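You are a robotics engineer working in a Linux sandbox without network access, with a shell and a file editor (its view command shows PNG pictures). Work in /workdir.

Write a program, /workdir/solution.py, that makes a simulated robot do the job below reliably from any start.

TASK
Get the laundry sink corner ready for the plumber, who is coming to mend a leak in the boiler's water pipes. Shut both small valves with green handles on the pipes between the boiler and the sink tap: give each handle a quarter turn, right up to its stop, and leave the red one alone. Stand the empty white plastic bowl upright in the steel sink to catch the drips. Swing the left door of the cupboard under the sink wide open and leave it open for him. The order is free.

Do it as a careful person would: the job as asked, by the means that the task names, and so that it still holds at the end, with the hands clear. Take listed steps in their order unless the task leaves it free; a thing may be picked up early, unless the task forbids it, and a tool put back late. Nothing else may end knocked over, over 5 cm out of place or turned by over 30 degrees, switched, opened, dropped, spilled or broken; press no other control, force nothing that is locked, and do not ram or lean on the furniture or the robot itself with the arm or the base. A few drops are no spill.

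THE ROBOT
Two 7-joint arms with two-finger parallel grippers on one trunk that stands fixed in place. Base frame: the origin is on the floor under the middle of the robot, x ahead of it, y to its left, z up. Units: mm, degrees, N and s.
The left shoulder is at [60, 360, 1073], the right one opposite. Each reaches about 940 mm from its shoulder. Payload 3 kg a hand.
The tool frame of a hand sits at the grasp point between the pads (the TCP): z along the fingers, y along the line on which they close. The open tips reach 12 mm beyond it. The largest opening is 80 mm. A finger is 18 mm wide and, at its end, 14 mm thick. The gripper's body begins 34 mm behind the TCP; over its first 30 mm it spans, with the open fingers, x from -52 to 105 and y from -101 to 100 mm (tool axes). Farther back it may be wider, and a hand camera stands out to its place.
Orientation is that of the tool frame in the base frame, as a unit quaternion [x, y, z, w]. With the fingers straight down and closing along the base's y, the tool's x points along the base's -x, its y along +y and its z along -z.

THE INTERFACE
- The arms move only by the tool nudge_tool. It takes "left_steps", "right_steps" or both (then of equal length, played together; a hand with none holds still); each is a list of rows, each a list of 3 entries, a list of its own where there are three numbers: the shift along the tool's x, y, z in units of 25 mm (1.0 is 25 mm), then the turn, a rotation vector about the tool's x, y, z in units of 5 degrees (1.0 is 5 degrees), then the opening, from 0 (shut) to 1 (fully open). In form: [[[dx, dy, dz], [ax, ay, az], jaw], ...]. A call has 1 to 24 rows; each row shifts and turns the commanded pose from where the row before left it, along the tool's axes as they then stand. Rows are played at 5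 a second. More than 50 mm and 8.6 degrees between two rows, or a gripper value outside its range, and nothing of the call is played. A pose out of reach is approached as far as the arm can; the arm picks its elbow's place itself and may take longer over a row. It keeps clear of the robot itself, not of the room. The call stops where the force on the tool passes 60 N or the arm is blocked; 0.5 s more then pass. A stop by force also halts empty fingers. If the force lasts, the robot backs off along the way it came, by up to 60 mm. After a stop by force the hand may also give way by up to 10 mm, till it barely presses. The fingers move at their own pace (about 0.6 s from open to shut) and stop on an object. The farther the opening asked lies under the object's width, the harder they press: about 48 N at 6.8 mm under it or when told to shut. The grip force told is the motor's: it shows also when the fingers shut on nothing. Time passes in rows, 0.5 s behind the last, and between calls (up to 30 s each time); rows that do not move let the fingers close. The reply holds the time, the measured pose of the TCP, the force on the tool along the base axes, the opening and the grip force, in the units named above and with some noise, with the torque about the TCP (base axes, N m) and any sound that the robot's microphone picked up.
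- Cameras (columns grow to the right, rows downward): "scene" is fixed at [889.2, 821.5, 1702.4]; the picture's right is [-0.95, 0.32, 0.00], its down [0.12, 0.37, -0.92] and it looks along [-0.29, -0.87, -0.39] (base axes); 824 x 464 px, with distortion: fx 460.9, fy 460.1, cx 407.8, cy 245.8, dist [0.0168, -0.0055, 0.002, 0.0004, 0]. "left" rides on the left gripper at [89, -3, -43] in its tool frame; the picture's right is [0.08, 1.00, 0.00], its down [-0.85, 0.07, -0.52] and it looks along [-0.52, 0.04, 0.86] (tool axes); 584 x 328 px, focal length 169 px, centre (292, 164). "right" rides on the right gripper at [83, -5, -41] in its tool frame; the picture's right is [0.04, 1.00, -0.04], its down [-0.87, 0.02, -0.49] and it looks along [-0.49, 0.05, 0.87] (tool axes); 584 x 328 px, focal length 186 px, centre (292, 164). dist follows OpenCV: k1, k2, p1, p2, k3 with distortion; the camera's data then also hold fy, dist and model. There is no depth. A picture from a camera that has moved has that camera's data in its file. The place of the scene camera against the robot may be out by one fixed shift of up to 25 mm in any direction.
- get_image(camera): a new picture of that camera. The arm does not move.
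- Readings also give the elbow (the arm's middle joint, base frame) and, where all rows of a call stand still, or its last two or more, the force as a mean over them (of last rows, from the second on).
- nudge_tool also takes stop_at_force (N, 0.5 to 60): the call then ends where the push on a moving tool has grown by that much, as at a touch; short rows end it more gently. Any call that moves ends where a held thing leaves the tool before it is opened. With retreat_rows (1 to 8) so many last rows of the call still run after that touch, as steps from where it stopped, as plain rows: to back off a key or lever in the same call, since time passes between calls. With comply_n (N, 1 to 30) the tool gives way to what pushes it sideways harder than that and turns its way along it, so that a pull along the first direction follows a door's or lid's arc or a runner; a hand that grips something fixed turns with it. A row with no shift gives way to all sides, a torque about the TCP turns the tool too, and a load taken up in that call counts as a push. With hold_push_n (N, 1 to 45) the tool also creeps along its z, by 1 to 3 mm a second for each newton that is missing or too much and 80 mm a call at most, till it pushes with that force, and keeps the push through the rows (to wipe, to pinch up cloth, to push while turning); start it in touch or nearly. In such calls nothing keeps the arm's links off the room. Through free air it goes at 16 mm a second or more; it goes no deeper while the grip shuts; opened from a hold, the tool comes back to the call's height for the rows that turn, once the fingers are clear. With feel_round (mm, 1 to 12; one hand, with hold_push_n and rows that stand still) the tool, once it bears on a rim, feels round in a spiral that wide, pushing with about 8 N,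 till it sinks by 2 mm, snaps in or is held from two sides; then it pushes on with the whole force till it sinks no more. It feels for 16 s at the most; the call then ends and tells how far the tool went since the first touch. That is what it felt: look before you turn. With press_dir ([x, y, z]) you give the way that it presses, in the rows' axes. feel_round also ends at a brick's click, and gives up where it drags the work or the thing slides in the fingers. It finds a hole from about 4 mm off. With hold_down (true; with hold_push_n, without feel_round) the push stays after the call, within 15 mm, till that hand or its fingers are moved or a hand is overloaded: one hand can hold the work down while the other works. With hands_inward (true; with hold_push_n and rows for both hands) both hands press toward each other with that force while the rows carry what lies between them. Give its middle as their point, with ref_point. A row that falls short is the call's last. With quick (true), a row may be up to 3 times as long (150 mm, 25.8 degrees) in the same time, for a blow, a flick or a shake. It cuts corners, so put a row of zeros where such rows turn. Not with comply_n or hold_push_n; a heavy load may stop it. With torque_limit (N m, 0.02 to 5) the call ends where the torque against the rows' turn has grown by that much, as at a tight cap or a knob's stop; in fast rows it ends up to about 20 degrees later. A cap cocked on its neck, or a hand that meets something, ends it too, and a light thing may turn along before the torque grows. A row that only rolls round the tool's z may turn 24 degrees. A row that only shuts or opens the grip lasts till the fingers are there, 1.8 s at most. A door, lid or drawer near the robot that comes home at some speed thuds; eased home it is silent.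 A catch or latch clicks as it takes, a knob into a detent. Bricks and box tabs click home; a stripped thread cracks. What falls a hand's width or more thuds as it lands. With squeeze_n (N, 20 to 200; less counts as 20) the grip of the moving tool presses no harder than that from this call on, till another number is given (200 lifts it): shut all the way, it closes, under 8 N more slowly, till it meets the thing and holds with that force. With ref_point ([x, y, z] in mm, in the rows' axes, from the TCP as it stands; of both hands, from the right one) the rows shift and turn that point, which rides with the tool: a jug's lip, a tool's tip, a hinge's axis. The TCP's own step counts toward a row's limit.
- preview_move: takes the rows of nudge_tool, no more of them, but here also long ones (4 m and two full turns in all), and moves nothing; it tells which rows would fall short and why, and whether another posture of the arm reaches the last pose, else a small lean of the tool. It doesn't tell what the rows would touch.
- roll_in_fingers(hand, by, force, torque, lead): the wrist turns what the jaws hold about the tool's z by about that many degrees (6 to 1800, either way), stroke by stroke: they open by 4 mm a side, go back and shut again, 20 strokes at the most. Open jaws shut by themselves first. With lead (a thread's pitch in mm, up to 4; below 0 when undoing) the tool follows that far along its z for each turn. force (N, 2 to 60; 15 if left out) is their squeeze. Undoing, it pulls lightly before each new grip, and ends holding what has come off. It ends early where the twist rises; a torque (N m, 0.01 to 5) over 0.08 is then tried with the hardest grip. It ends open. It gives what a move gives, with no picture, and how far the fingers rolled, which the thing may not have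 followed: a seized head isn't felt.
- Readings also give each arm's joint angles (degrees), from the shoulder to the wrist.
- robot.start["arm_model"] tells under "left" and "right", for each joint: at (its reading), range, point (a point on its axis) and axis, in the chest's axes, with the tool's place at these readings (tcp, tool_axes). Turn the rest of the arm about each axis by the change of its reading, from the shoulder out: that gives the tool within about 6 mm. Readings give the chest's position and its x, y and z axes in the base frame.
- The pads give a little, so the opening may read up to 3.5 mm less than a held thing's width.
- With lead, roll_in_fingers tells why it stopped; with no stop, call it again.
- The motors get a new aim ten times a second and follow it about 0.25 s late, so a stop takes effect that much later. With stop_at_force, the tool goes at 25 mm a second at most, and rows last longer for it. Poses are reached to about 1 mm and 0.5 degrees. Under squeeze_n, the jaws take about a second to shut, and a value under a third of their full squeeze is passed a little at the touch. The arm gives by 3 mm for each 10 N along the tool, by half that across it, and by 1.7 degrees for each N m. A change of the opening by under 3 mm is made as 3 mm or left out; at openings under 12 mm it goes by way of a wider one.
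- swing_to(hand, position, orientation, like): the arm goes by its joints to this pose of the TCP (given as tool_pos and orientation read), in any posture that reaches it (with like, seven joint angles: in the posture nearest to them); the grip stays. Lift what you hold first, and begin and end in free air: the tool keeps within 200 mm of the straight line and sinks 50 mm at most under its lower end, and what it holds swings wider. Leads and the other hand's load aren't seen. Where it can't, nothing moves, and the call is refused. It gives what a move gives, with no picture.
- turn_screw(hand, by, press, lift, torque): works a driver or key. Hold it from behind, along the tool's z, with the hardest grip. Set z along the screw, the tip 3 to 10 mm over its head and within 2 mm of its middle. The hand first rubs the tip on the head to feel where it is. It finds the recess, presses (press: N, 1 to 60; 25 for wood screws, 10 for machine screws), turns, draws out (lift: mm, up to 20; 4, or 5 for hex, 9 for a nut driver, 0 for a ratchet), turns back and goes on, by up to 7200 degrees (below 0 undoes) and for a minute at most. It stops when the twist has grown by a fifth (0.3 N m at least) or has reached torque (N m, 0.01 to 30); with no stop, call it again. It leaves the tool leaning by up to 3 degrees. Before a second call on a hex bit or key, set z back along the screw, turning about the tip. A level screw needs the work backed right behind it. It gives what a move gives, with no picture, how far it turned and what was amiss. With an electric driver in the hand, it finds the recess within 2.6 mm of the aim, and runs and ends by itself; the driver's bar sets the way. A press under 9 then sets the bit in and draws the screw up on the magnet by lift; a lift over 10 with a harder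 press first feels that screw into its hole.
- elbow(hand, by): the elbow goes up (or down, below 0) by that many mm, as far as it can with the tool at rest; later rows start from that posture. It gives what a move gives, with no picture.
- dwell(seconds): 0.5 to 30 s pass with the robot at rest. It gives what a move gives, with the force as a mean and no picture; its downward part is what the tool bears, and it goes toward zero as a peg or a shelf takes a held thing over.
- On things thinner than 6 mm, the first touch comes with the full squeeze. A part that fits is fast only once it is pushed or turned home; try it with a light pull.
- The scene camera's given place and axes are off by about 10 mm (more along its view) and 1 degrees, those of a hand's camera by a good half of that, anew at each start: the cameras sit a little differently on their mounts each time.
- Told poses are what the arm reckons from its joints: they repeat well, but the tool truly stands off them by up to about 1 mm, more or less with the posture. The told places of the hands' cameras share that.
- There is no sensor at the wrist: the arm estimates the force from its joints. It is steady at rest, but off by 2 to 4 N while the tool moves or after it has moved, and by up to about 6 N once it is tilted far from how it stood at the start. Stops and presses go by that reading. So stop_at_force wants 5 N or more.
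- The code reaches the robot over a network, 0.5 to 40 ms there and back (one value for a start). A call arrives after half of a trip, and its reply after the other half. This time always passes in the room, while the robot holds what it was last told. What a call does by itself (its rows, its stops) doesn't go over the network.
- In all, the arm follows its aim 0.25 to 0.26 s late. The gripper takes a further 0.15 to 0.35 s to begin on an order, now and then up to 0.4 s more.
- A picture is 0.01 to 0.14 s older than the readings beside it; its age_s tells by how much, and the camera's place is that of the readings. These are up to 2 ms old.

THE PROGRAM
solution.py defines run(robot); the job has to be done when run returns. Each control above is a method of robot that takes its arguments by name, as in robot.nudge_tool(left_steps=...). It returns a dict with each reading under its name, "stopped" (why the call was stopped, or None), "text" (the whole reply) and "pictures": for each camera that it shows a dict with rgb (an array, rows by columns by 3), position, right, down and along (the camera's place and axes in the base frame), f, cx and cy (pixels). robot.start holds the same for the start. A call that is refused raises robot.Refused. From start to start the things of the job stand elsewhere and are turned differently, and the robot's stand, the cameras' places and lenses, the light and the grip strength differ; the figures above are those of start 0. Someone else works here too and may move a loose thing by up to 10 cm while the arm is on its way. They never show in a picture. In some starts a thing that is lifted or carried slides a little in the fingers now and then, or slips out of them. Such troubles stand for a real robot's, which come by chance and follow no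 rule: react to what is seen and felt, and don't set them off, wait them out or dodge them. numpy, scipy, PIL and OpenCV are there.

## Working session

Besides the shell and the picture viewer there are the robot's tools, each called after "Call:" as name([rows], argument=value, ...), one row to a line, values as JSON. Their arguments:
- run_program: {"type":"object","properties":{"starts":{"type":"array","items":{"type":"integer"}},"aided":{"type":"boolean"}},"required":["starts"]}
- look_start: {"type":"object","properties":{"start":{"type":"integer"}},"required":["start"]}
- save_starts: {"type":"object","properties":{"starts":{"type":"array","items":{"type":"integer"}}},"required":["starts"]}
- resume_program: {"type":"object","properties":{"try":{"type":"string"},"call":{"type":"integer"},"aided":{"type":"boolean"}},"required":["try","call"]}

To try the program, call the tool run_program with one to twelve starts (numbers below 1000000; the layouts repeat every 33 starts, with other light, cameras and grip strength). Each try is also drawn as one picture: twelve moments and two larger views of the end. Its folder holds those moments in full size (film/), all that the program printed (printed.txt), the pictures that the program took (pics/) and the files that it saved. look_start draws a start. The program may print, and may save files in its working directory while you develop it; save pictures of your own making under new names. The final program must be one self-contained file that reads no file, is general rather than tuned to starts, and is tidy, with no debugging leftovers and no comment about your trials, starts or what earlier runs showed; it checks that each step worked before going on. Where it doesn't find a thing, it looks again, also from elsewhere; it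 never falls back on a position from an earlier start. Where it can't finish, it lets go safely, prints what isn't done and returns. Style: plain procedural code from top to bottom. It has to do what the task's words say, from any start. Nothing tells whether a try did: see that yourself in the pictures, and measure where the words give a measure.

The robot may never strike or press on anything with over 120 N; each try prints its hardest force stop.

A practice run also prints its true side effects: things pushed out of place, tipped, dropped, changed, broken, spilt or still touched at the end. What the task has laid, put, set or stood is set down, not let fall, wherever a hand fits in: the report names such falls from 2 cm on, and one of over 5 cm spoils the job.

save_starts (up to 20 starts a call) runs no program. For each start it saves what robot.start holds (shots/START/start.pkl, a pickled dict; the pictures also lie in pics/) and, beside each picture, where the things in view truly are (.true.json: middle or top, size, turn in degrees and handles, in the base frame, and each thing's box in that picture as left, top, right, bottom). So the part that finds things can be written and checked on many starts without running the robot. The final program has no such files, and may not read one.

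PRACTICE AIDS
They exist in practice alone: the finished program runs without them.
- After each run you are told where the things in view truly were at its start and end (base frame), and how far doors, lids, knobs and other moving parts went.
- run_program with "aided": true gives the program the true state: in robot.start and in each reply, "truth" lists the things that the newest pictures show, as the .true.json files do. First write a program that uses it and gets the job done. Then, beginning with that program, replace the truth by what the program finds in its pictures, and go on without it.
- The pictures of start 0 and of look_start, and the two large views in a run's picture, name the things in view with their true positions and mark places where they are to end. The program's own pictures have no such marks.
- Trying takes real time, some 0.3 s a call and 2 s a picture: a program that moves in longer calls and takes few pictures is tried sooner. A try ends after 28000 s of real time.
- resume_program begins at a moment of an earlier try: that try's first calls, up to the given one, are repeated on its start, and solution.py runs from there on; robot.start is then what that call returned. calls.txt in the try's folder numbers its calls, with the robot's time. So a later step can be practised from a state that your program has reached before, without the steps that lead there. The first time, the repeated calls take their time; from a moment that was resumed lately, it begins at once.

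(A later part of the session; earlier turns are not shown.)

View /tmp/m.png

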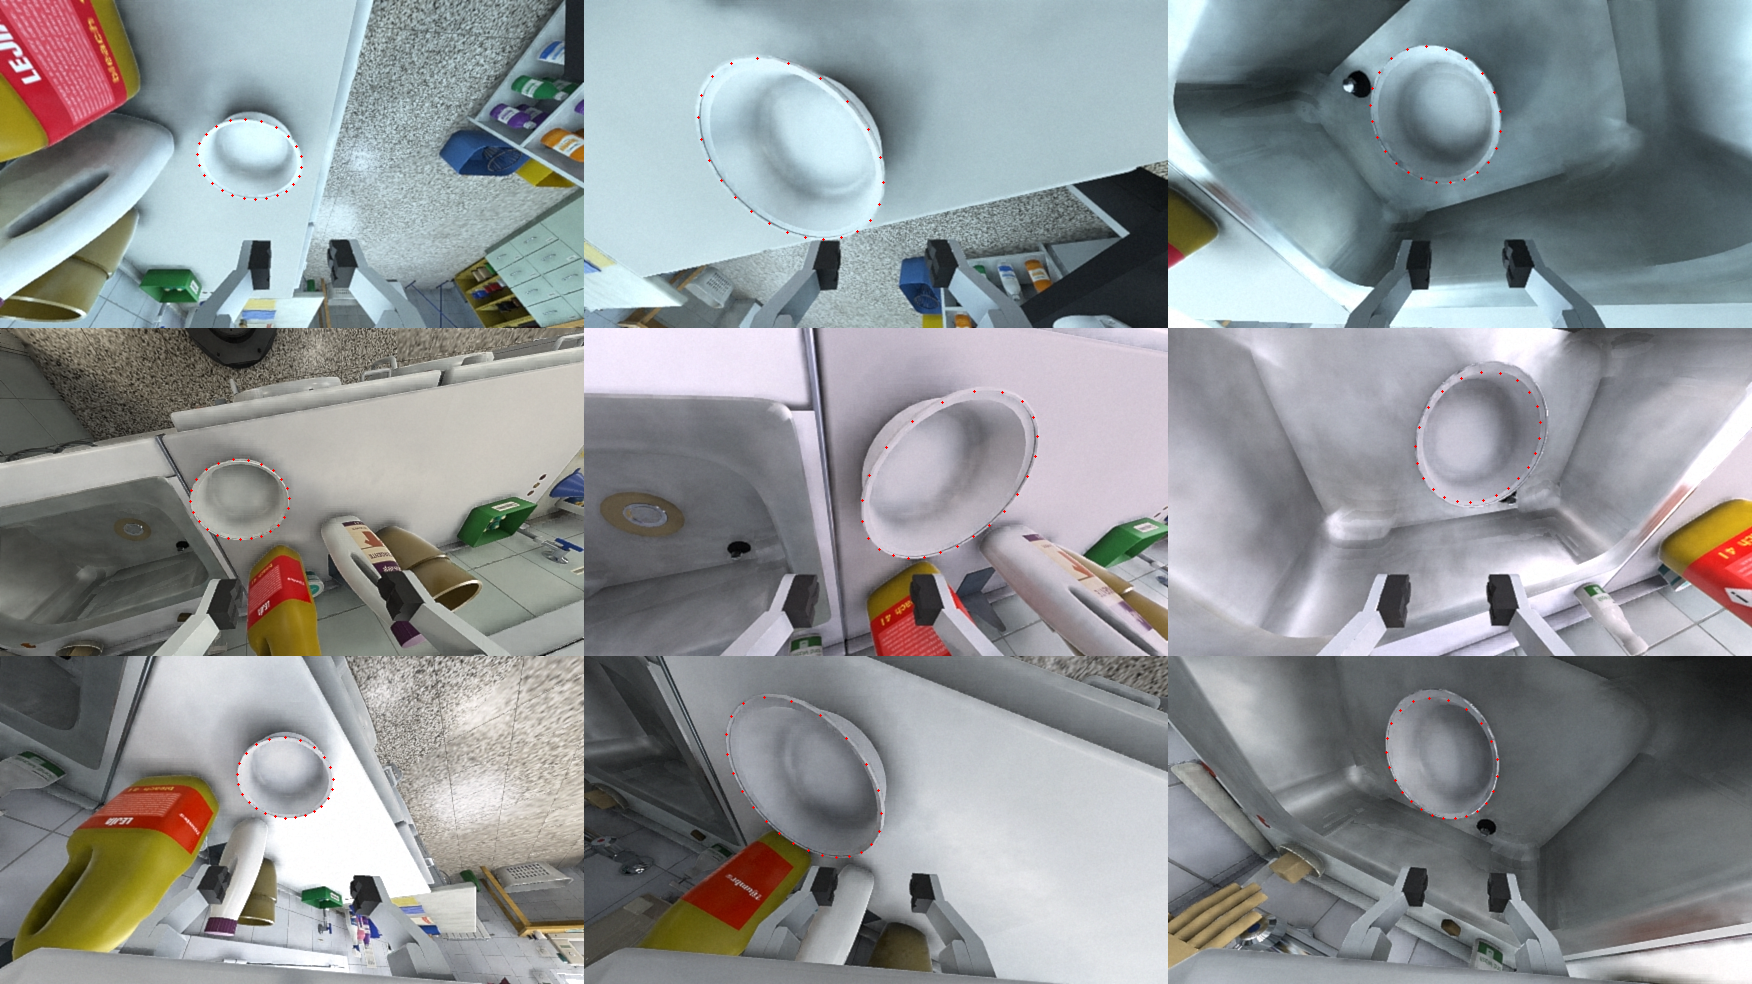

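```bash
cd /workdir && ls && wc -l src/*.py dev/*.py && cat src/10_head.py src/20_geom.py src/30_plan.py
```

```text
__pycache__
common.py
dev
mk.sh
mont.py
pics
runs
shots
solution.py
src
start0
tab.py
tr.sh
   71 src/10_head.py
   34 src/20_geom.py
  165 src/30_plan.py
   89 src/40_move.py
  151 src/50_vision.py
   60 src/60_find.py
  211 src/70_task.py
   25 dev/base.py
   22 dev/diag.py
   40 dev/ex1.py
   29 dev/ex2.py
   33 dev/ex3.py
   15 dev/ex4.py
   29 dev/fake.py
    9 dev/fsum.py
   88 dev/lib0.py
   47 dev/mv0.py
   88 dev/tools.py
   47 dev/trace.py
   18 dev/truth_over.py
 1271 total
"""Make the laundry sink corner ready for the plumber.

The sink is found by its outline in a hand camera. That gives the corner's frame: origin on
the floor under the drain, x towards the back wall, y to the left, z up, times a measured
scale. The valves, the bowl and the door handle are then each measured from close by.
The valves come first, because the boiler goes on filling for as long as both are open.
Units are mm and degrees; a pose is a pair of a position and a rotation matrix.
"""
import itertools

import cv2
import numpy as np
from scipy.spatial.transform import Rotation

HANDS = ("left", "right")
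OTHER = {"left": "right", "right": "left"}
X, Y, UP = np.eye(3)

# The make of the furniture, in the corner's frame.
SINK_TOP, SINK_FLOOR, WORKTOP = 895.0, 735.0, 899.0
VALVES = {"filling valve": {"at": (176, -53, 1349), "axis": (0.8, -0.6, 0), "length": 46},
          "cold inlet valve": {"at": (162, -118, 1384), "axis": (1, 0, 0), "length": 33}}
HINGE = np.array([-255.0, 303.0, 0.0])
DOOR_HANDLE = np.array([-283.0, 22.0, 725.0])
DOOR_WIDTH, DOOR_THICKNESS, DOOR_TOP = 325.0, 18.0, 865.0
BOWL_RADIUS, BOWL_HEIGHT, BOWL_FLARE = 90.0, 65.0, 11.0

# Obstacles as blocks (two corners) and rods (two ends and a radius).
ROOM_BLOCKS = [((-255, -520, 0), (375, 312, 735)),      # cupboard up to the sink's floor
               ((-255, -520, 735), (-162, 312, 895)),   # the four walls of the sink
               ((162, -520, 735), (375, 312, 895)),
               ((-255, -520, 735), (375, -236, 895)),
               ((-255, 236, 735), (375, 312, 895)),
               ((-275, -520, 868), (-200, 312, 895)),   # its front board
               ((-288, -78, 660), (-255, -66, 795)),    # handle of the right door
               ((-275, 312, 0), (375, 1600, 899)),      # worktop
               ((-310, 325, 0), (0, 1600, 850)),        # washing machine, its dial and its door
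               ((-340, 440, 700), (0, 1600, 850)),
               ((-370, 400, 0), (0, 1600, 660)),
               ((-50, 340, 899), (375, 1600, 1300)),    # bottles and pots
               ((245, -520, 895), (600, 1600, 2600)),   # back wall with its taps and pipes
               ((-3000, -900, 0), (600, -505, 2600)),   # side wall
               ((115, -520, 0), (375, -365, 2600)),     # pillar
               ((0, -520, 1080), (115, -440, 2600)),    # sockets
               ((-340, -520, 1550), (-240, -400, 2600)),  # can on the side wall
               ((0, -280, 1660), (375, 200, 2600))]     # boiler
ROOM_RODS = [((207, -88, 1230), (207, -88, 1660), 18), ((212, -125, 1384), (212, -191, 1384), 18),
             ((210, -80, 1224), (108, -76, 1131), 25), ((208, -186, 1220), (208, -186, 1050), 40),
             ((158, -72, 1700), (192, -18, 1442), 12), ((192, -18, 1442), (216, 39, 1391), 10),
             ((64, -424, 1296), (110, -280, 1280), 12), ((119, -255, 1310), (120, -228, 1394), 3),
             ((120, -228, 1394), (156, -205, 1436), 3), ((156, -205, 1436), (191, -74, 1457), 3)]
DOOR_BLOCKS = [((-255, -22, 100), (-237, 303, 865)), ((-286, 17, 695), (-255, 27, 745))]
BASE = {"origin": np.zeros(3), "axes": np.eye(3), "scale": 1.0}
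ROBOT_BLOCKS = [((-400, -490, 0), (160, 490, 740)), ((-220, -50, 0), (-110, 50, 1500)),
                ((-270, -90, 1460), (0, 90, 1610))]

# Balls round an arm: at a joint, so far along one joint's axis, so far along another's, radius.
ARM_BALLS = np.array([(1, 1, -270, 2, 0, 90), (1, 1, -150, 2, 0, 80), (1, 1, 0, 2, 70, 65), (1, 1, 0, 2, -70, 65),
                      (1, 3, 120, 2, 0, 80), (1, 3, 230, 2, 0, 70),
                      (4, 3, 0, 4, 55, 62), (4, 3, 0, 4, -55, 62),
                      (5, 5, -290, 6, 0, 68), (5, 5, -210, 6, 10, 65), (5, 5, -110, 6, 70, 45),
                      (5, 5, 0, 6, 75, 58), (5, 5, 0, 6, 0, 56)], float)
FIXED_BALLS = 4
HAND_BALLS = np.array([(0, 0, -220, 56), (0, 0, -150, 50), (0, 55, -125, 36), (0, -55, -125, 36),
                       (0, 25, -68, 36), (0, -25, -68, 36), (0, 70, -72, 35), (0, -70, -72, 35),
                       (0, 84, -52, 23), (0, -84, -52, 23), (-34, 0, -55, 25), (55, 0, -85, 24),
                       (98, 0, -60, 22)], float)
FINGER_BALLS = np.array([(0, -8, -8, 22), (0, 8, -8, 22)], float)
NOTHING = np.zeros((0, 4))


# ---------------------------------------------------------------- geometry

def unit(v):
    v = np.asarray(v, float)
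    return v / (np.linalg.norm(v, axis=-1, keepdims=True) + 1e-12)


def turn(axis, degrees):
    return Rotation.from_rotvec(unit(axis) * np.radians(degrees)).as_matrix()


def axes_from(z, x):
    """The tool axes with the fingers along z and the camera's side as near to x as can be."""
    z = unit(z)
    x = unit(x - z * np.dot(x, z))
    return np.column_stack([x, np.cross(z, x), z])


def rotation_vectors(matrices):
    return Rotation.from_matrix(matrices).as_rotvec()


def to_base(room, points):
    return np.asarray(points, float) @ room["axes"].T * room["scale"] + room["origin"]


def to_room(room, points):
    return (np.asarray(points, float) - room["origin"]) @ room["axes"] / room["scale"]


def grid(*values):
    return np.array(list(itertools.product(*values)), float)


# ---------------------------------------------------------------- the arms and what is in their way

def make_arm(start, hand):
    model, chest = start["arm_model"][hand], np.array(start["chest axes"])
    points = np.vstack([model["point"], model["tcp"]]) @ chest + start["chest position"]
    axes = unit(model["axis"]) @ chest
    low, high = np.array(model["range"]).T
    return {"at": np.array(model["at"]), "low": low, "high": high, "axes": axes, "shoulder": points[0],
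            "links": np.diff(points, axis=0), "tool": (np.array(model["tool_axes"]) @ chest).T,
            "cross": np.array([np.cross(np.eye(3), axis) for axis in axes]),
            "side": 1 if hand == "right" else -1}


def chain(arm, joints):
    """For many postures: a point on each joint's axis, these axes, the TCP and the tool axes."""
    angles = np.radians(np.reshape(joints, (-1, 7)) - arm["at"])[..., None, None]
    turns = np.eye(3) + np.sin(angles) * arm["cross"] + (1 - np.cos(angles)) * (arm["cross"] @ arm["cross"])
    for j in range(1, 7):
        turns[:, j] = turns[:, j - 1] @ turns[:, j]
    links = np.einsum("njab,jb->nja", turns, arm["links"])
    ends = arm["shoulder"] + np.cumsum(links, axis=1)
    return ends - links, np.einsum("njab,jb->nja", turns, arm["axes"]), ends[:, 6], turns[:, 6] @ arm["tool"]


def solve(arm, joints, positions, tools, rounds):
    """Postures near these for many poses; also which were reached, and how far from singular."""
    for _ in range(rounds):
        points, axes, tcp, tool = chain(arm, joints)
        error = np.hstack([(positions - tcp) / 300, rotation_vectors(tools @ tool.transpose(0, 2, 1))])
        rates = np.concatenate([np.cross(axes, tcp[:, None] - points) / 300, axes], axis=2)
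        square = rates.transpose(0, 2, 1) @ rates
        step = np.degrees(rates @ np.linalg.solve(square + 0.003 * np.eye(6), error[..., None]))[..., 0]
        step *= 25 / np.maximum(25, np.abs(step).max(1, keepdims=True))
        joints = np.clip(joints + step, arm["low"], arm["high"])
    return joints, np.linalg.norm(error, axis=1) < 0.004, np.sqrt(np.abs(np.linalg.eigvalsh(square)[:, 0]))


def arm_balls(arm, joints, in_hand):
    """Centres and radii of balls that cover the arm, the hand and what is given in tool axes."""
    points, axes, tcp, tool = chain(arm, joints)
    joint, first, second = ARM_BALLS[:, [0, 1, 3]].astype(int).T - 1
    offsets = axes[:, first] * ARM_BALLS[:, 2:3] + axes[:, second] * ARM_BALLS[:, 4:5]
    on_arm = points[:, joint] + arm["side"] * offsets
    balls = np.vstack([HAND_BALLS, in_hand])
    on_hand = tcp[:, None] + balls[:, :3] @ tool.transpose(0, 2, 1)
    return np.concatenate([on_arm, on_hand], axis=1), np.append(ARM_BALLS[:, 5], balls[:, 3])


def rod(start, end, radius):
    """An obstacle is a box with rounded edges: centre, axes, half sizes and radius."""
    return ((start + end) / 2, axes_from(end - start, (0.6, 0.7, 0.4)),
            np.linalg.norm(end - start) / 2 * UP, radius)


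def block(room, low, high):
    return to_base(room, np.add(low, high) / 2), room["axes"], np.subtract(high, low) / 2 * room["scale"], 0


def door_frame(room, angle):
    """The corner's frame, carried along by the door as it opens."""
    return {"origin": to_base(room, HINGE - turn(UP, -angle) @ HINGE),
            "axes": room["axes"] @ turn(UP, -angle), "scale": room["scale"]}


def obstacles(job, hand, door, bowl):
    """All that a hand's arm has to keep off, with the door at that angle and the bowl, if given."""
    room, other = job["room"], OTHER[hand]
    points, axes, tcp, tool = (part[0] for part in chain(job["arms"][other], joints_of(job, other)))
    things = [block(BASE, low, high) for low, high in ROBOT_BLOCKS]
    things += [rod(points[0] - 300 * UP, points[0], 80), rod(points[0], points[2], 75),
               rod(points[0] - 70 * axes[1], points[0] + 70 * axes[1], 65),
               rod(points[3], points[5], 115), rod(tcp - 220 * tool[:, 2], tcp - 70 * tool[:, 2], 110)]
    if room:
        things += [block(room, low, high) for low, high in ROOM_BLOCKS]
        things += [rod(*to_base(room, (start, end)), radius) for start, end, radius in ROOM_RODS]
        things += [block(door_frame(room, door), low, high) for low, high in DOOR_BLOCKS]
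    if bowl:
        half = BOWL_HEIGHT * room["scale"] / 2
        things.append((bowl["rim"] - half * UP, room["axes"], (bowl["radius"] - half) * (X + Y), half))
    return [np.array(part, np.float32) for part in zip(*things)]


def clearances(arm, joints, things, in_hand):
    """For many postures: the least gap round the arm, and that round the hand."""
    centres, radii = arm_balls(arm, joints, in_hand)
    middles, axes, halves, rounding = things
    flat, outside = centres.reshape(-1, 3).astype(np.float32), 0
    for k in range(3):
        local = flat @ axes[:, :, k].T - (middles * axes[:, :, k]).sum(1)
        outside = outside + np.maximum(np.abs(local) - halves[:, k], 0) ** 2
    gaps = (np.sqrt(outside) - rounding).min(1).reshape(-1, len(radii)) - radii
    trunk, hand = np.nonzero(ARM_BALLS[:, 0] == 1)[0], len(ARM_BALLS)
    own = (np.linalg.norm(centres[:, hand:, None] - centres[:, None, trunk], axis=3) - radii[trunk]).min(2)
    return np.column_stack([gaps[:, FIXED_BALLS:hand].min(1), np.minimum(gaps[:, hand:], own - radii[hand:]).min(1)])


def plan_strokes(job, hand, strokes, tries=1000, doors=None):
    """Rank the ways to run strokes, each a cost and a list of poses, best first.

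    A way is a cost, a stroke's number and the posture to begin it in. It costs more the nearer
    the arm comes to obstacles, joint limits and singular postures, and the farther off it begins.
    Where the strokes move the door, doors gives its angle at each pose.
    """
    arm, now = job["arms"][hand], joints_of(job, hand)
    positions = np.array([[pose[0] for pose in poses] for _, poses in strokes])
    tools = np.array([[pose[1] for pose in poses] for _, poses in strokes])
    in_reach = np.linalg.norm(positions - 207 * tools[..., 2] - arm["shoulder"], axis=2).max(1) < 805
    which = np.nonzero(in_reach)[0].repeat(1 + tries // max(1, in_reach.sum()))
    joints = job["random"].uniform(arm["low"], arm["high"], (len(which), 7))
    joints += (now - joints) * job["random"].uniform(0, 1, (len(which), 1))
    margins, first = np.ones((len(which), 4)), None
    for k in range(positions.shape[1]):
        if not len(which):
            return []
        joints, reached, freedom = solve(arm, joints, positions[which, k], tools[which, k], 6 if k else 18)
        first = first if k else joints
        things = obstacles(job, hand, doors[k] if doors else job["door"], None)
        slack = np.minimum(joints - arm["low"], arm["high"] - joints).min(1)
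        margins = np.minimum(margins, np.column_stack([reached * slack / 20, (freedom - 0.06) / 0.14,
                                                       clearances(arm, joints, things, NOTHING) / (35, 15)]))
        good = margins.min(1) > 0
        which, joints, first, margins = which[good], joints[good], first[good], margins[good]
    costs = np.array([cost for cost, _ in strokes])[which] + ((1 - margins) ** 2).sum(1)
    costs += np.linalg.norm(first - now, axis=1) / 500
    return [(costs[n], which[n], first[n]) for n in np.argsort(costs)]


def plan_route(job, hand, goal):
    """Postures that lead to goal on free straight lines in joint space, or None.

    Random trees grow from both ends till they meet. Near an end that is itself close to
    something, and when the search drags on, a smaller gap will do.
    """
    arm, random, things = job["arms"][hand], job["random"], obstacles(job, hand, job["door"], job["bowl"])
    fingers = FINGER_BALLS + np.outer((-1, 1), (0, job["reading"][hand + "_finger_gap"] / 2, 0, 0))
    ends = np.array([joints_of(job, hand), goal])
    at_ends = clearances(arm, ends, things, fingers).min(1)

    def free(starts, stops, wanted):
        postures = np.linspace(starts, stops, int(np.abs(stops - starts).max() / 2) + 2)
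        from_ends = np.abs(postures[:, :, None] - ends).max(3)
        needed = np.minimum(wanted, (at_ends - 3 + 0.3 * from_ends).min(2))
        return (clearances(arm, postures, things, fingers).min(1).reshape(needed.shape) > needed).all(0)

    if free(ends[:1], ends[1:], 25)[0]:
        return [goal]
    trees = [[[ends[0]]], [[ends[1]]]]
    for attempt in range(300):
        own, other, wanted = trees[attempt % 2], trees[1 - attempt % 2], max(12, 25 - attempt / 8)
        paths = [own[n] for n in random.integers(len(own), size=12)]
        tips, far_tips = np.array([path[-1] for path in paths]), np.array([path[-1] for path in other])
        steps = ((far_tips[0] - tips) / 2 + random.normal(0, 30, tips.shape)) * random.uniform(0.1, 1, (12, 1))
        grown = np.clip(tips + steps, arm["low"] + 5, arm["high"] - 5)
        for n in np.nonzero(free(tips, grown, wanted))[0]:
            own.append(paths[n] + [grown[n]])
            nearest = np.linalg.norm(far_tips - grown[n], axis=1).argmin()
            if free(grown[n:n + 1], far_tips[nearest], wanted)[0]:
                path, route = np.array(own[-1] + other[nearest][::-1])[::1 - 2 * (attempt % 2)], []
                while len(path) > 1:
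                    path = path[max(np.nonzero(free(path[0], path, wanted))[0].max(initial=0), 1):]
                    route.append(path[0])
                return route
    return None
```

```bash
cd /workdir && cat src/40_move.py src/50_vision.py src/60_find.py
```

```text
# ---------------------------------------------------------------- moves

def pose_of(job, hand):
    reading = job["reading"]
    return (np.array(reading[hand + "_tool_pos"]),
            Rotation.from_quat(reading[hand + "_orientation"]).as_matrix())


def joints_of(job, hand):
    return np.array(job["reading"][hand + "_joint angles"], float)


def backed_off(pose, distance):
    return pose[0] - distance * pose[1][:, 2], pose[1]


def is_at(job, hand, pose):
    position, axes = pose_of(job, hand)
    return np.linalg.norm(position - pose[0]) < 8 and np.linalg.norm(rotation_vectors(axes.T @ pose[1])) < 0.07


def nudge(job, hand, rows, **options):
    job["reading"] = job["robot"].nudge_tool(**{hand + "_steps": rows}, **options)
    return not job["reading"]["stopped"]


def follow(job, hand, poses, mm=25, degrees=6, jaw=None, **options):
    """Move the tool through poses on straight lines, at most so far a row. True if it arrived."""
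    if jaw is not None:
        job["jaw"][hand] = jaw
    (position, axes), rows, passed = pose_of(job, hand), [], []
    for goal, goal_axes in poses:
        shift, rotation = goal - position, np.degrees(rotation_vectors(axes.T @ goal_axes))
        count = int(max(np.linalg.norm(shift) / mm, np.linalg.norm(rotation) / degrees)) + 1
        for _ in range(count):
            rows.append([(shift @ axes / count / 25).tolist(), (rotation / count / 5).tolist(), job["jaw"][hand]])
            position = position + shift / count
            axes = axes @ turn(rotation, np.linalg.norm(rotation) / count)
            passed.append((position, axes))
    return all(nudge(job, hand, rows[first:first + 24], **options) and is_at(job, hand, passed[:first + 24][-1])
               for first in range(0, len(rows), 24))


def set_jaw(job, hand, jaw, **options):
    """Open or shut the fingers where the hand stands; gives the gap that they come to."""
    job["jaw"][hand] = jaw
    nudge(job, hand, [[[0, 0, 0], [0, 0, 0], jaw]], **options)
    return job["reading"][hand + "_finger_gap"]


def swing(job, hand, goal):
    """Go to a posture in swings short enough to stay on the line in joint space."""
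    stride = 24
    for _ in range(30):
        now = joints_of(job, hand)
        count = np.ceil(np.abs(goal - now).max() / stride)
        posture = now + (goal - now) / max(1, count)
        _, _, tcp, tool = chain(job["arms"][hand], posture)
        try:
            job["reading"] = job["robot"].swing_to(hand=hand, position=tcp[0].tolist(), like=posture.tolist(),
                                                   orientation=Rotation.from_matrix(tool[0]).as_quat().tolist())
        except job["robot"].Refused:
            stride /= 2
            if stride < 5:
                return False
            continue
        if job["reading"]["stopped"] or np.abs(joints_of(job, hand) - posture).max() > 15:
            return False
        if count <= 1:
            return True
    return False


def glide(job, hand, goal):
    """Take the tool along the path of a swing in one quick call; the arm then picks its elbow itself."""
    now = joints_of(job, hand)
    _, _, tcp, tool = chain(job["arms"][hand], np.linspace(now, goal, int(np.abs(goal - now).max() / 8) + 2))
    return follow(job, hand, list(zip(tcp, tool))[1:], mm=75, degrees=20, quick=True)


def begin_stroke(job, hand, ways, move=swing):
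    """Bring the arm to the start of the best of these ways that it can get to; gives its stroke."""
    for _, number, posture in ways[:10]:
        route = plan_route(job, hand, posture)
        if route and all(move(job, hand, goal) for goal in route):
            return number
    return None


# ---------------------------------------------------------------- pictures

def project(view, points):
    """Pixel places of points in a hand camera; those behind it fall far outside the picture."""
    local = (points - view["position"]) @ view["axes"]
    return local[..., :2] * (view["f"] / np.maximum(local[..., 2:], 1e-3)) + view["centre"]


def sight_lines(view, pixels):
    flat = (np.asarray(pixels, float) - view["centre"]) / view["f"]
    return unit(flat @ view["axes"][:, :2].T + view["axes"][:, 2])


def make_view(picture, shift):
    """A picture with its camera, moved by shift, and the field of its edge directions."""
    rgb = np.ascontiguousarray(picture["rgb"], np.uint8)
    f, centre = float(picture["f"]), np.array([picture["cx"], picture["cy"]]) - 0.5
    if picture.get("dist") is not None:
        lens = np.array([[f, 0, centre[0]], [0, picture["fy"], centre[1]], [0, 0, 1]])
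        plain = np.array([[f, 0, centre[0]], [0, f, centre[1]], [0, 0, 1]])
        rgb = cv2.undistort(rgb, lens, np.array(picture["dist"], float), None, plain)
    grey = cv2.GaussianBlur(cv2.cvtColor(rgb.astype(np.float32), cv2.COLOR_RGB2GRAY), (0, 0), 0.8)
    gx, gy = cv2.Sobel(grey, -1, 1, 0) / 8, cv2.Sobel(grey, -1, 0, 1) / 8
    size = np.sqrt(gx * gx + gy * gy + 9)
    gx, gy = gx / size, gy / size
    return {"rgb": rgb, "f": f, "centre": centre, "position": np.array(picture["position"]) + shift,
            "axes": np.column_stack([picture["right"], picture["down"], picture["along"]]),
            "edges": cv2.merge([gx, gy, gx * gx - gy * gy, 2 * gx * gy])}


def edge_support(view, outline, blur):
    """How well the picture bears out each point of each of many outlines, from about -1 to 1.

    An outline holds points, the direction of the edge at each, and the direction towards its
    brighter side, which is zero where either side may be the brighter one.
    """
    points, along, brighter = outline
    pixels = project(view, points)
    du, dv = np.moveaxis(project(view, points + along) - pixels, -1, 0)
    bu, bv = np.moveaxis(project(view, points + brighter) - pixels, -1, 0)
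    length = np.hypot(du, dv) + 1e-9
    nu, nv = dv / length, -du / length
    side = np.sign(bu * nu + bv * nv)
    field = cv2.GaussianBlur(view["edges"], (0, 0), blur)
    e = cv2.remap(field, np.clip(pixels, -9, 9999).astype(np.float32), None, cv2.INTER_LINEAR)
    signed = side * (e[..., 0] * nu + e[..., 1] * nv)
    unsigned = e[..., 2] * (nu * nu - nv * nv) + e[..., 3] * 2 * nu * nv
    return (signed + unsigned) / (1 + np.abs(side))


def fit_outline(views, outline_of, guesses, step, blur, keep=6):
    """The parameters whose outline fits the views best, and its support, found coarse to fine."""
    def support(tries, width):
        outline = outline_of(tries)
        return np.mean([edge_support(view, outline, width).mean(1) for view in views], axis=0)

    step = np.array(step, float)
    scores, best = support(guesses, blur), []
    for _ in range(keep):
        best.append(guesses[np.argmax(scores)])
        scores[(np.abs(guesses - best[-1]) <= 1.01 * step).all(1)] = -1
    best, around = np.array(best), grid(*[(0, -1, 1)] * len(step))
    for shrink in (0.6, 0.5, 0.4, 0.3, 0.25, 0.2, 0.15, 0.1, 0.1, 0.06, 0.06):
        tries = best[:, None] + around * step * shrink
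        scores = support(tries.reshape(-1, len(step)), max(0.7, blur * shrink)).reshape(keep, -1)
        best = tries[np.arange(keep), scores.argmax(1)]
    return best[scores.max(1).argmax()], scores.max()


def straight_edge(start, end, count, brighter=(0, 0, 0)):
    points = np.linspace(start, end, count)
    return np.stack(np.broadcast_arrays(points, unit(np.subtract(end, start)), brighter))


def round_edge(centre, radius, first, last, count, brighter_outside=0):
    angle = np.radians(np.linspace(first, last, count))[:, None]
    outward = np.cos(angle) * X + np.sin(angle) * Y
    return np.stack([centre + radius * outward, np.cross(UP, outward), brighter_outside * outward])


def camera_shift(job, hand):
    """How far a hand's camera sits off its told place (tool axes), from its view of the pads."""
    (position, axes), reading = pose_of(job, hand), job["reading"]
    inner = reading[hand + "_finger_gap"] / 2
    outer, edges = inner + 9, []
    for side in (-1, 1):
        edges += [straight_edge((9, side * outer, -3), (9, side * outer, 9), 6, side * Y),
                  straight_edge((9, side * (inner + 1), 11), (9, side * (outer - 1), 11), 4, UP),
                  straight_edge((7, side * outer, -5), (-7, side * outer, -5), 6, -UP)]
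    points, along, brighter = np.concatenate(edges, axis=1) @ axes.T
    span = np.arange(-15, 16, 2.5)
    shift, support = fit_outline([make_view(reading["pictures"][hand], 0)],
                                 lambda s: (position + points - (s @ axes.T)[:, None], along, brighter),
                                 grid(span, span, span), (2.5, 2.5, 2.5), 2.0, keep=3)
    return shift, support


def sink_edges():
    top = SINK_TOP
    edges = [straight_edge((-275, -340, top), (-275, 290, top), 7),
             straight_edge((-205, -330, top), (-205, 270, top), 10, -X),
             straight_edge((218, -290, top), (218, 260, top), 6),
             straight_edge((-250, -362, top), (80, -364, top), 6, Y),
             straight_edge((-250, 312, top), (250, 312, top), 8),
             round_edge((0, 0, SINK_FLOOR), 48, 0, 315, 8)]
    for side in (-1, 1):
        edges += [straight_edge((side * 168, -140, top), (side * 168, 140, top), 5),
                  straight_edge((-70, side * 243, top), (70, side * 243, top), 4, side * Y)]
    for quarter, (x, y) in enumerate(((1, 1), (-1, 1), (-1, -1), (1, -1))):
        edges.append(round_edge((90 * x, 165 * y, top), 75, 90 * quarter + 15, 90 * quarter + 75, 3, 1))
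    return np.concatenate(edges, axis=1)


def wall_directions(view):
    """The likeliest turns of the room, from the level edges that the picture shows."""
    gx, gy = view["edges"][..., 0], view["edges"][..., 1]
    even = cv2.GaussianBlur(view["edges"][..., 2:].copy(), (0, 0), 2.0)
    rows, columns = np.nonzero((np.linalg.norm(even, axis=2) > 0.3) & (np.hypot(gx, gy) > 0.6))
    across = 0.5 * np.arctan2(even[rows, columns, 1], even[rows, columns, 0])
    pixels = np.column_stack([columns, rows])
    onward = pixels + np.column_stack([-np.sin(across), np.cos(across)])
    normals = np.cross(sight_lines(view, pixels), sight_lines(view, onward))
    votes = np.bincount(np.round(np.degrees(np.arctan2(normals[:, 1], normals[:, 0]))).astype(int) % 90,
                        minlength=90)
    votes = 2 * votes + np.roll(votes, 1) + np.roll(votes, -1)
    peaks = votes * (votes >= np.max([np.roll(votes, k) for k in range(-3, 4)], axis=0))
    return (np.argsort(-peaks)[:2] + 67) % 90 - 67


def sink_in_view(view):
    """The corner's frame by one picture, and how well the picture supports it."""
    edges = sink_edges()

    def outline_of(tries):
        turns = Rotation.from_rotvec(np.radians(tries[:, 2:3]) * UP).as_matrix()
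        points, along, brighter = edges[:, None] @ turns.transpose(0, 2, 1)
        return points * tries[:, 3, None, None] + origin_of(tries)[:, None], along, brighter

    def origin_of(tries):
        height = view["position"][2] - SINK_TOP * tries[:, 3:]
        return np.pad(view["position"][:2] + tries[:, :2] * height, ((0, 0), (0, 1)))

    guesses = grid(np.arange(0, 1.3, 0.035), np.arange(-1.1, 0.8, 0.035), wall_directions(view),
                   np.arange(0.9, 1.11, 0.04))
    origins = origin_of(guesses)
    in_reach = (np.linalg.norm(origins, axis=1) > 600) & (np.linalg.norm(origins, axis=1) < 1050)
    guesses = guesses[in_reach & (origins[:, 0] > 350) & (origins[:, 1] < 50)]
    best, support = fit_outline([view], outline_of, guesses, (0.035, 0.035, 2.5, 0.04), 2.5)
    return {"origin": origin_of(best[None])[0], "axes": turn(UP, best[2]), "scale": best[3]}, support



def green_patches(view):
    """The pixels of each patch that has the green of the valve handles, whatever the colour cast."""
    rgb = view["rgb"].astype(np.float32) + 1
    sample = rgb[::8, ::8].reshape(-1, 3)
    hsv = cv2.cvtColor(rgb / np.median(sample / sample[:, 1:2], axis=0), cv2.COLOR_RGB2HSV)
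    mask = cv2.morphologyEx(cv2.inRange(hsv, (95, 0.35, 15), (152, 1, 999)), cv2.MORPH_OPEN, np.ones((3, 3)))
    count, labels, sizes, _ = cv2.connectedComponentsWithStats(mask)
    return [np.argwhere(labels == n)[:, ::-1] for n in range(1, count) if sizes[n, cv2.CC_STAT_AREA] > 40]


def valve_shape(view, room, valve, centre, turned):
    """The picture that a valve's wing and stem would give, turned so far from open."""
    axes = axes_from(room["axes"] @ valve["axis"], UP) @ turn(UP, turned) * room["scale"]
    shape, half = np.zeros(view["rgb"].shape[:2], np.uint8), valve["length"] / 2
    for corners in (grid((-half, half), (-3.5, 3.5), (-6, 8)), grid((-4.5, 4.5), (-4.5, 4.5), (8, 23))):
        pixels = np.clip(project(view, centre + corners @ axes.T), -999, 1999)
        cv2.fillConvexPoly(shape, cv2.convexHull(np.int32(16 * pixels)), 1, shift=4)
    return shape


def sight_valve(view, room, valve, centre):
    """Find a valve that is about at centre: the camera's place, the line to it and its turn; or None."""
    patches, best, sighting = green_patches(view), 0.4, None
    pixels_per_mm = view["f"] / np.linalg.norm(centre - view["position"])
    for turned in range(0, 91, 15):
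        shape = valve_shape(view, room, valve, centre, turned)
        drawn = np.argwhere(shape)[:, ::-1]
        for patch in patches if len(drawn) else []:
            offset = patch.mean(0) - drawn.mean(0)
            columns, rows = np.clip(np.round(patch - offset).astype(int), 0, np.array(shape.shape[::-1]) - 1).T
            shared = shape[rows, columns].sum()
            match = shared / (len(patch) + len(drawn) - shared) - (np.linalg.norm(offset) / pixels_per_mm / 60) ** 2
            if match > best:
                best, sighting = match, (view["position"], sight_lines(view, project(view, centre) + offset), turned)
    return sighting


def meeting_point(sightings, expected):
    """The point nearest to these sight lines; along them, the expected place has a say."""
    weights, target = np.eye(3) / 7 ** 2, expected / 7 ** 2
    for position, line, _ in sightings:
        across = (np.eye(3) - np.outer(line, line)) / (np.linalg.norm(expected - position) / 120) ** 2
        weights, target = weights + across, target + across @ position
    return np.linalg.solve(weights, target)


def bowl_in_view(view, room, height, low, high):
    """The bowl's rim at that height, with its middle between low and high, and its support."""
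    ring = round_edge((0, 0, 0), 1, 0, 352.5, 48)

    def outline_of(tries):
        centres = np.column_stack([tries[:, :2], np.full(len(tries), height)])
        return to_base(room, centres[:, None] + tries[:, 2, None, None] * ring[0]), ring[1] @ room["axes"].T, 0

    guesses = grid(np.arange(low[0], high[0], 5), np.arange(low[1], high[1], 5), BOWL_RADIUS + np.array((-3, 3)))
    (x, y, radius), support = fit_outline([view], outline_of, guesses, (5, 5, 4), 2.0)
    return {"rim": to_base(room, (x, y, height)), "radius": radius * room["scale"]}, support
```

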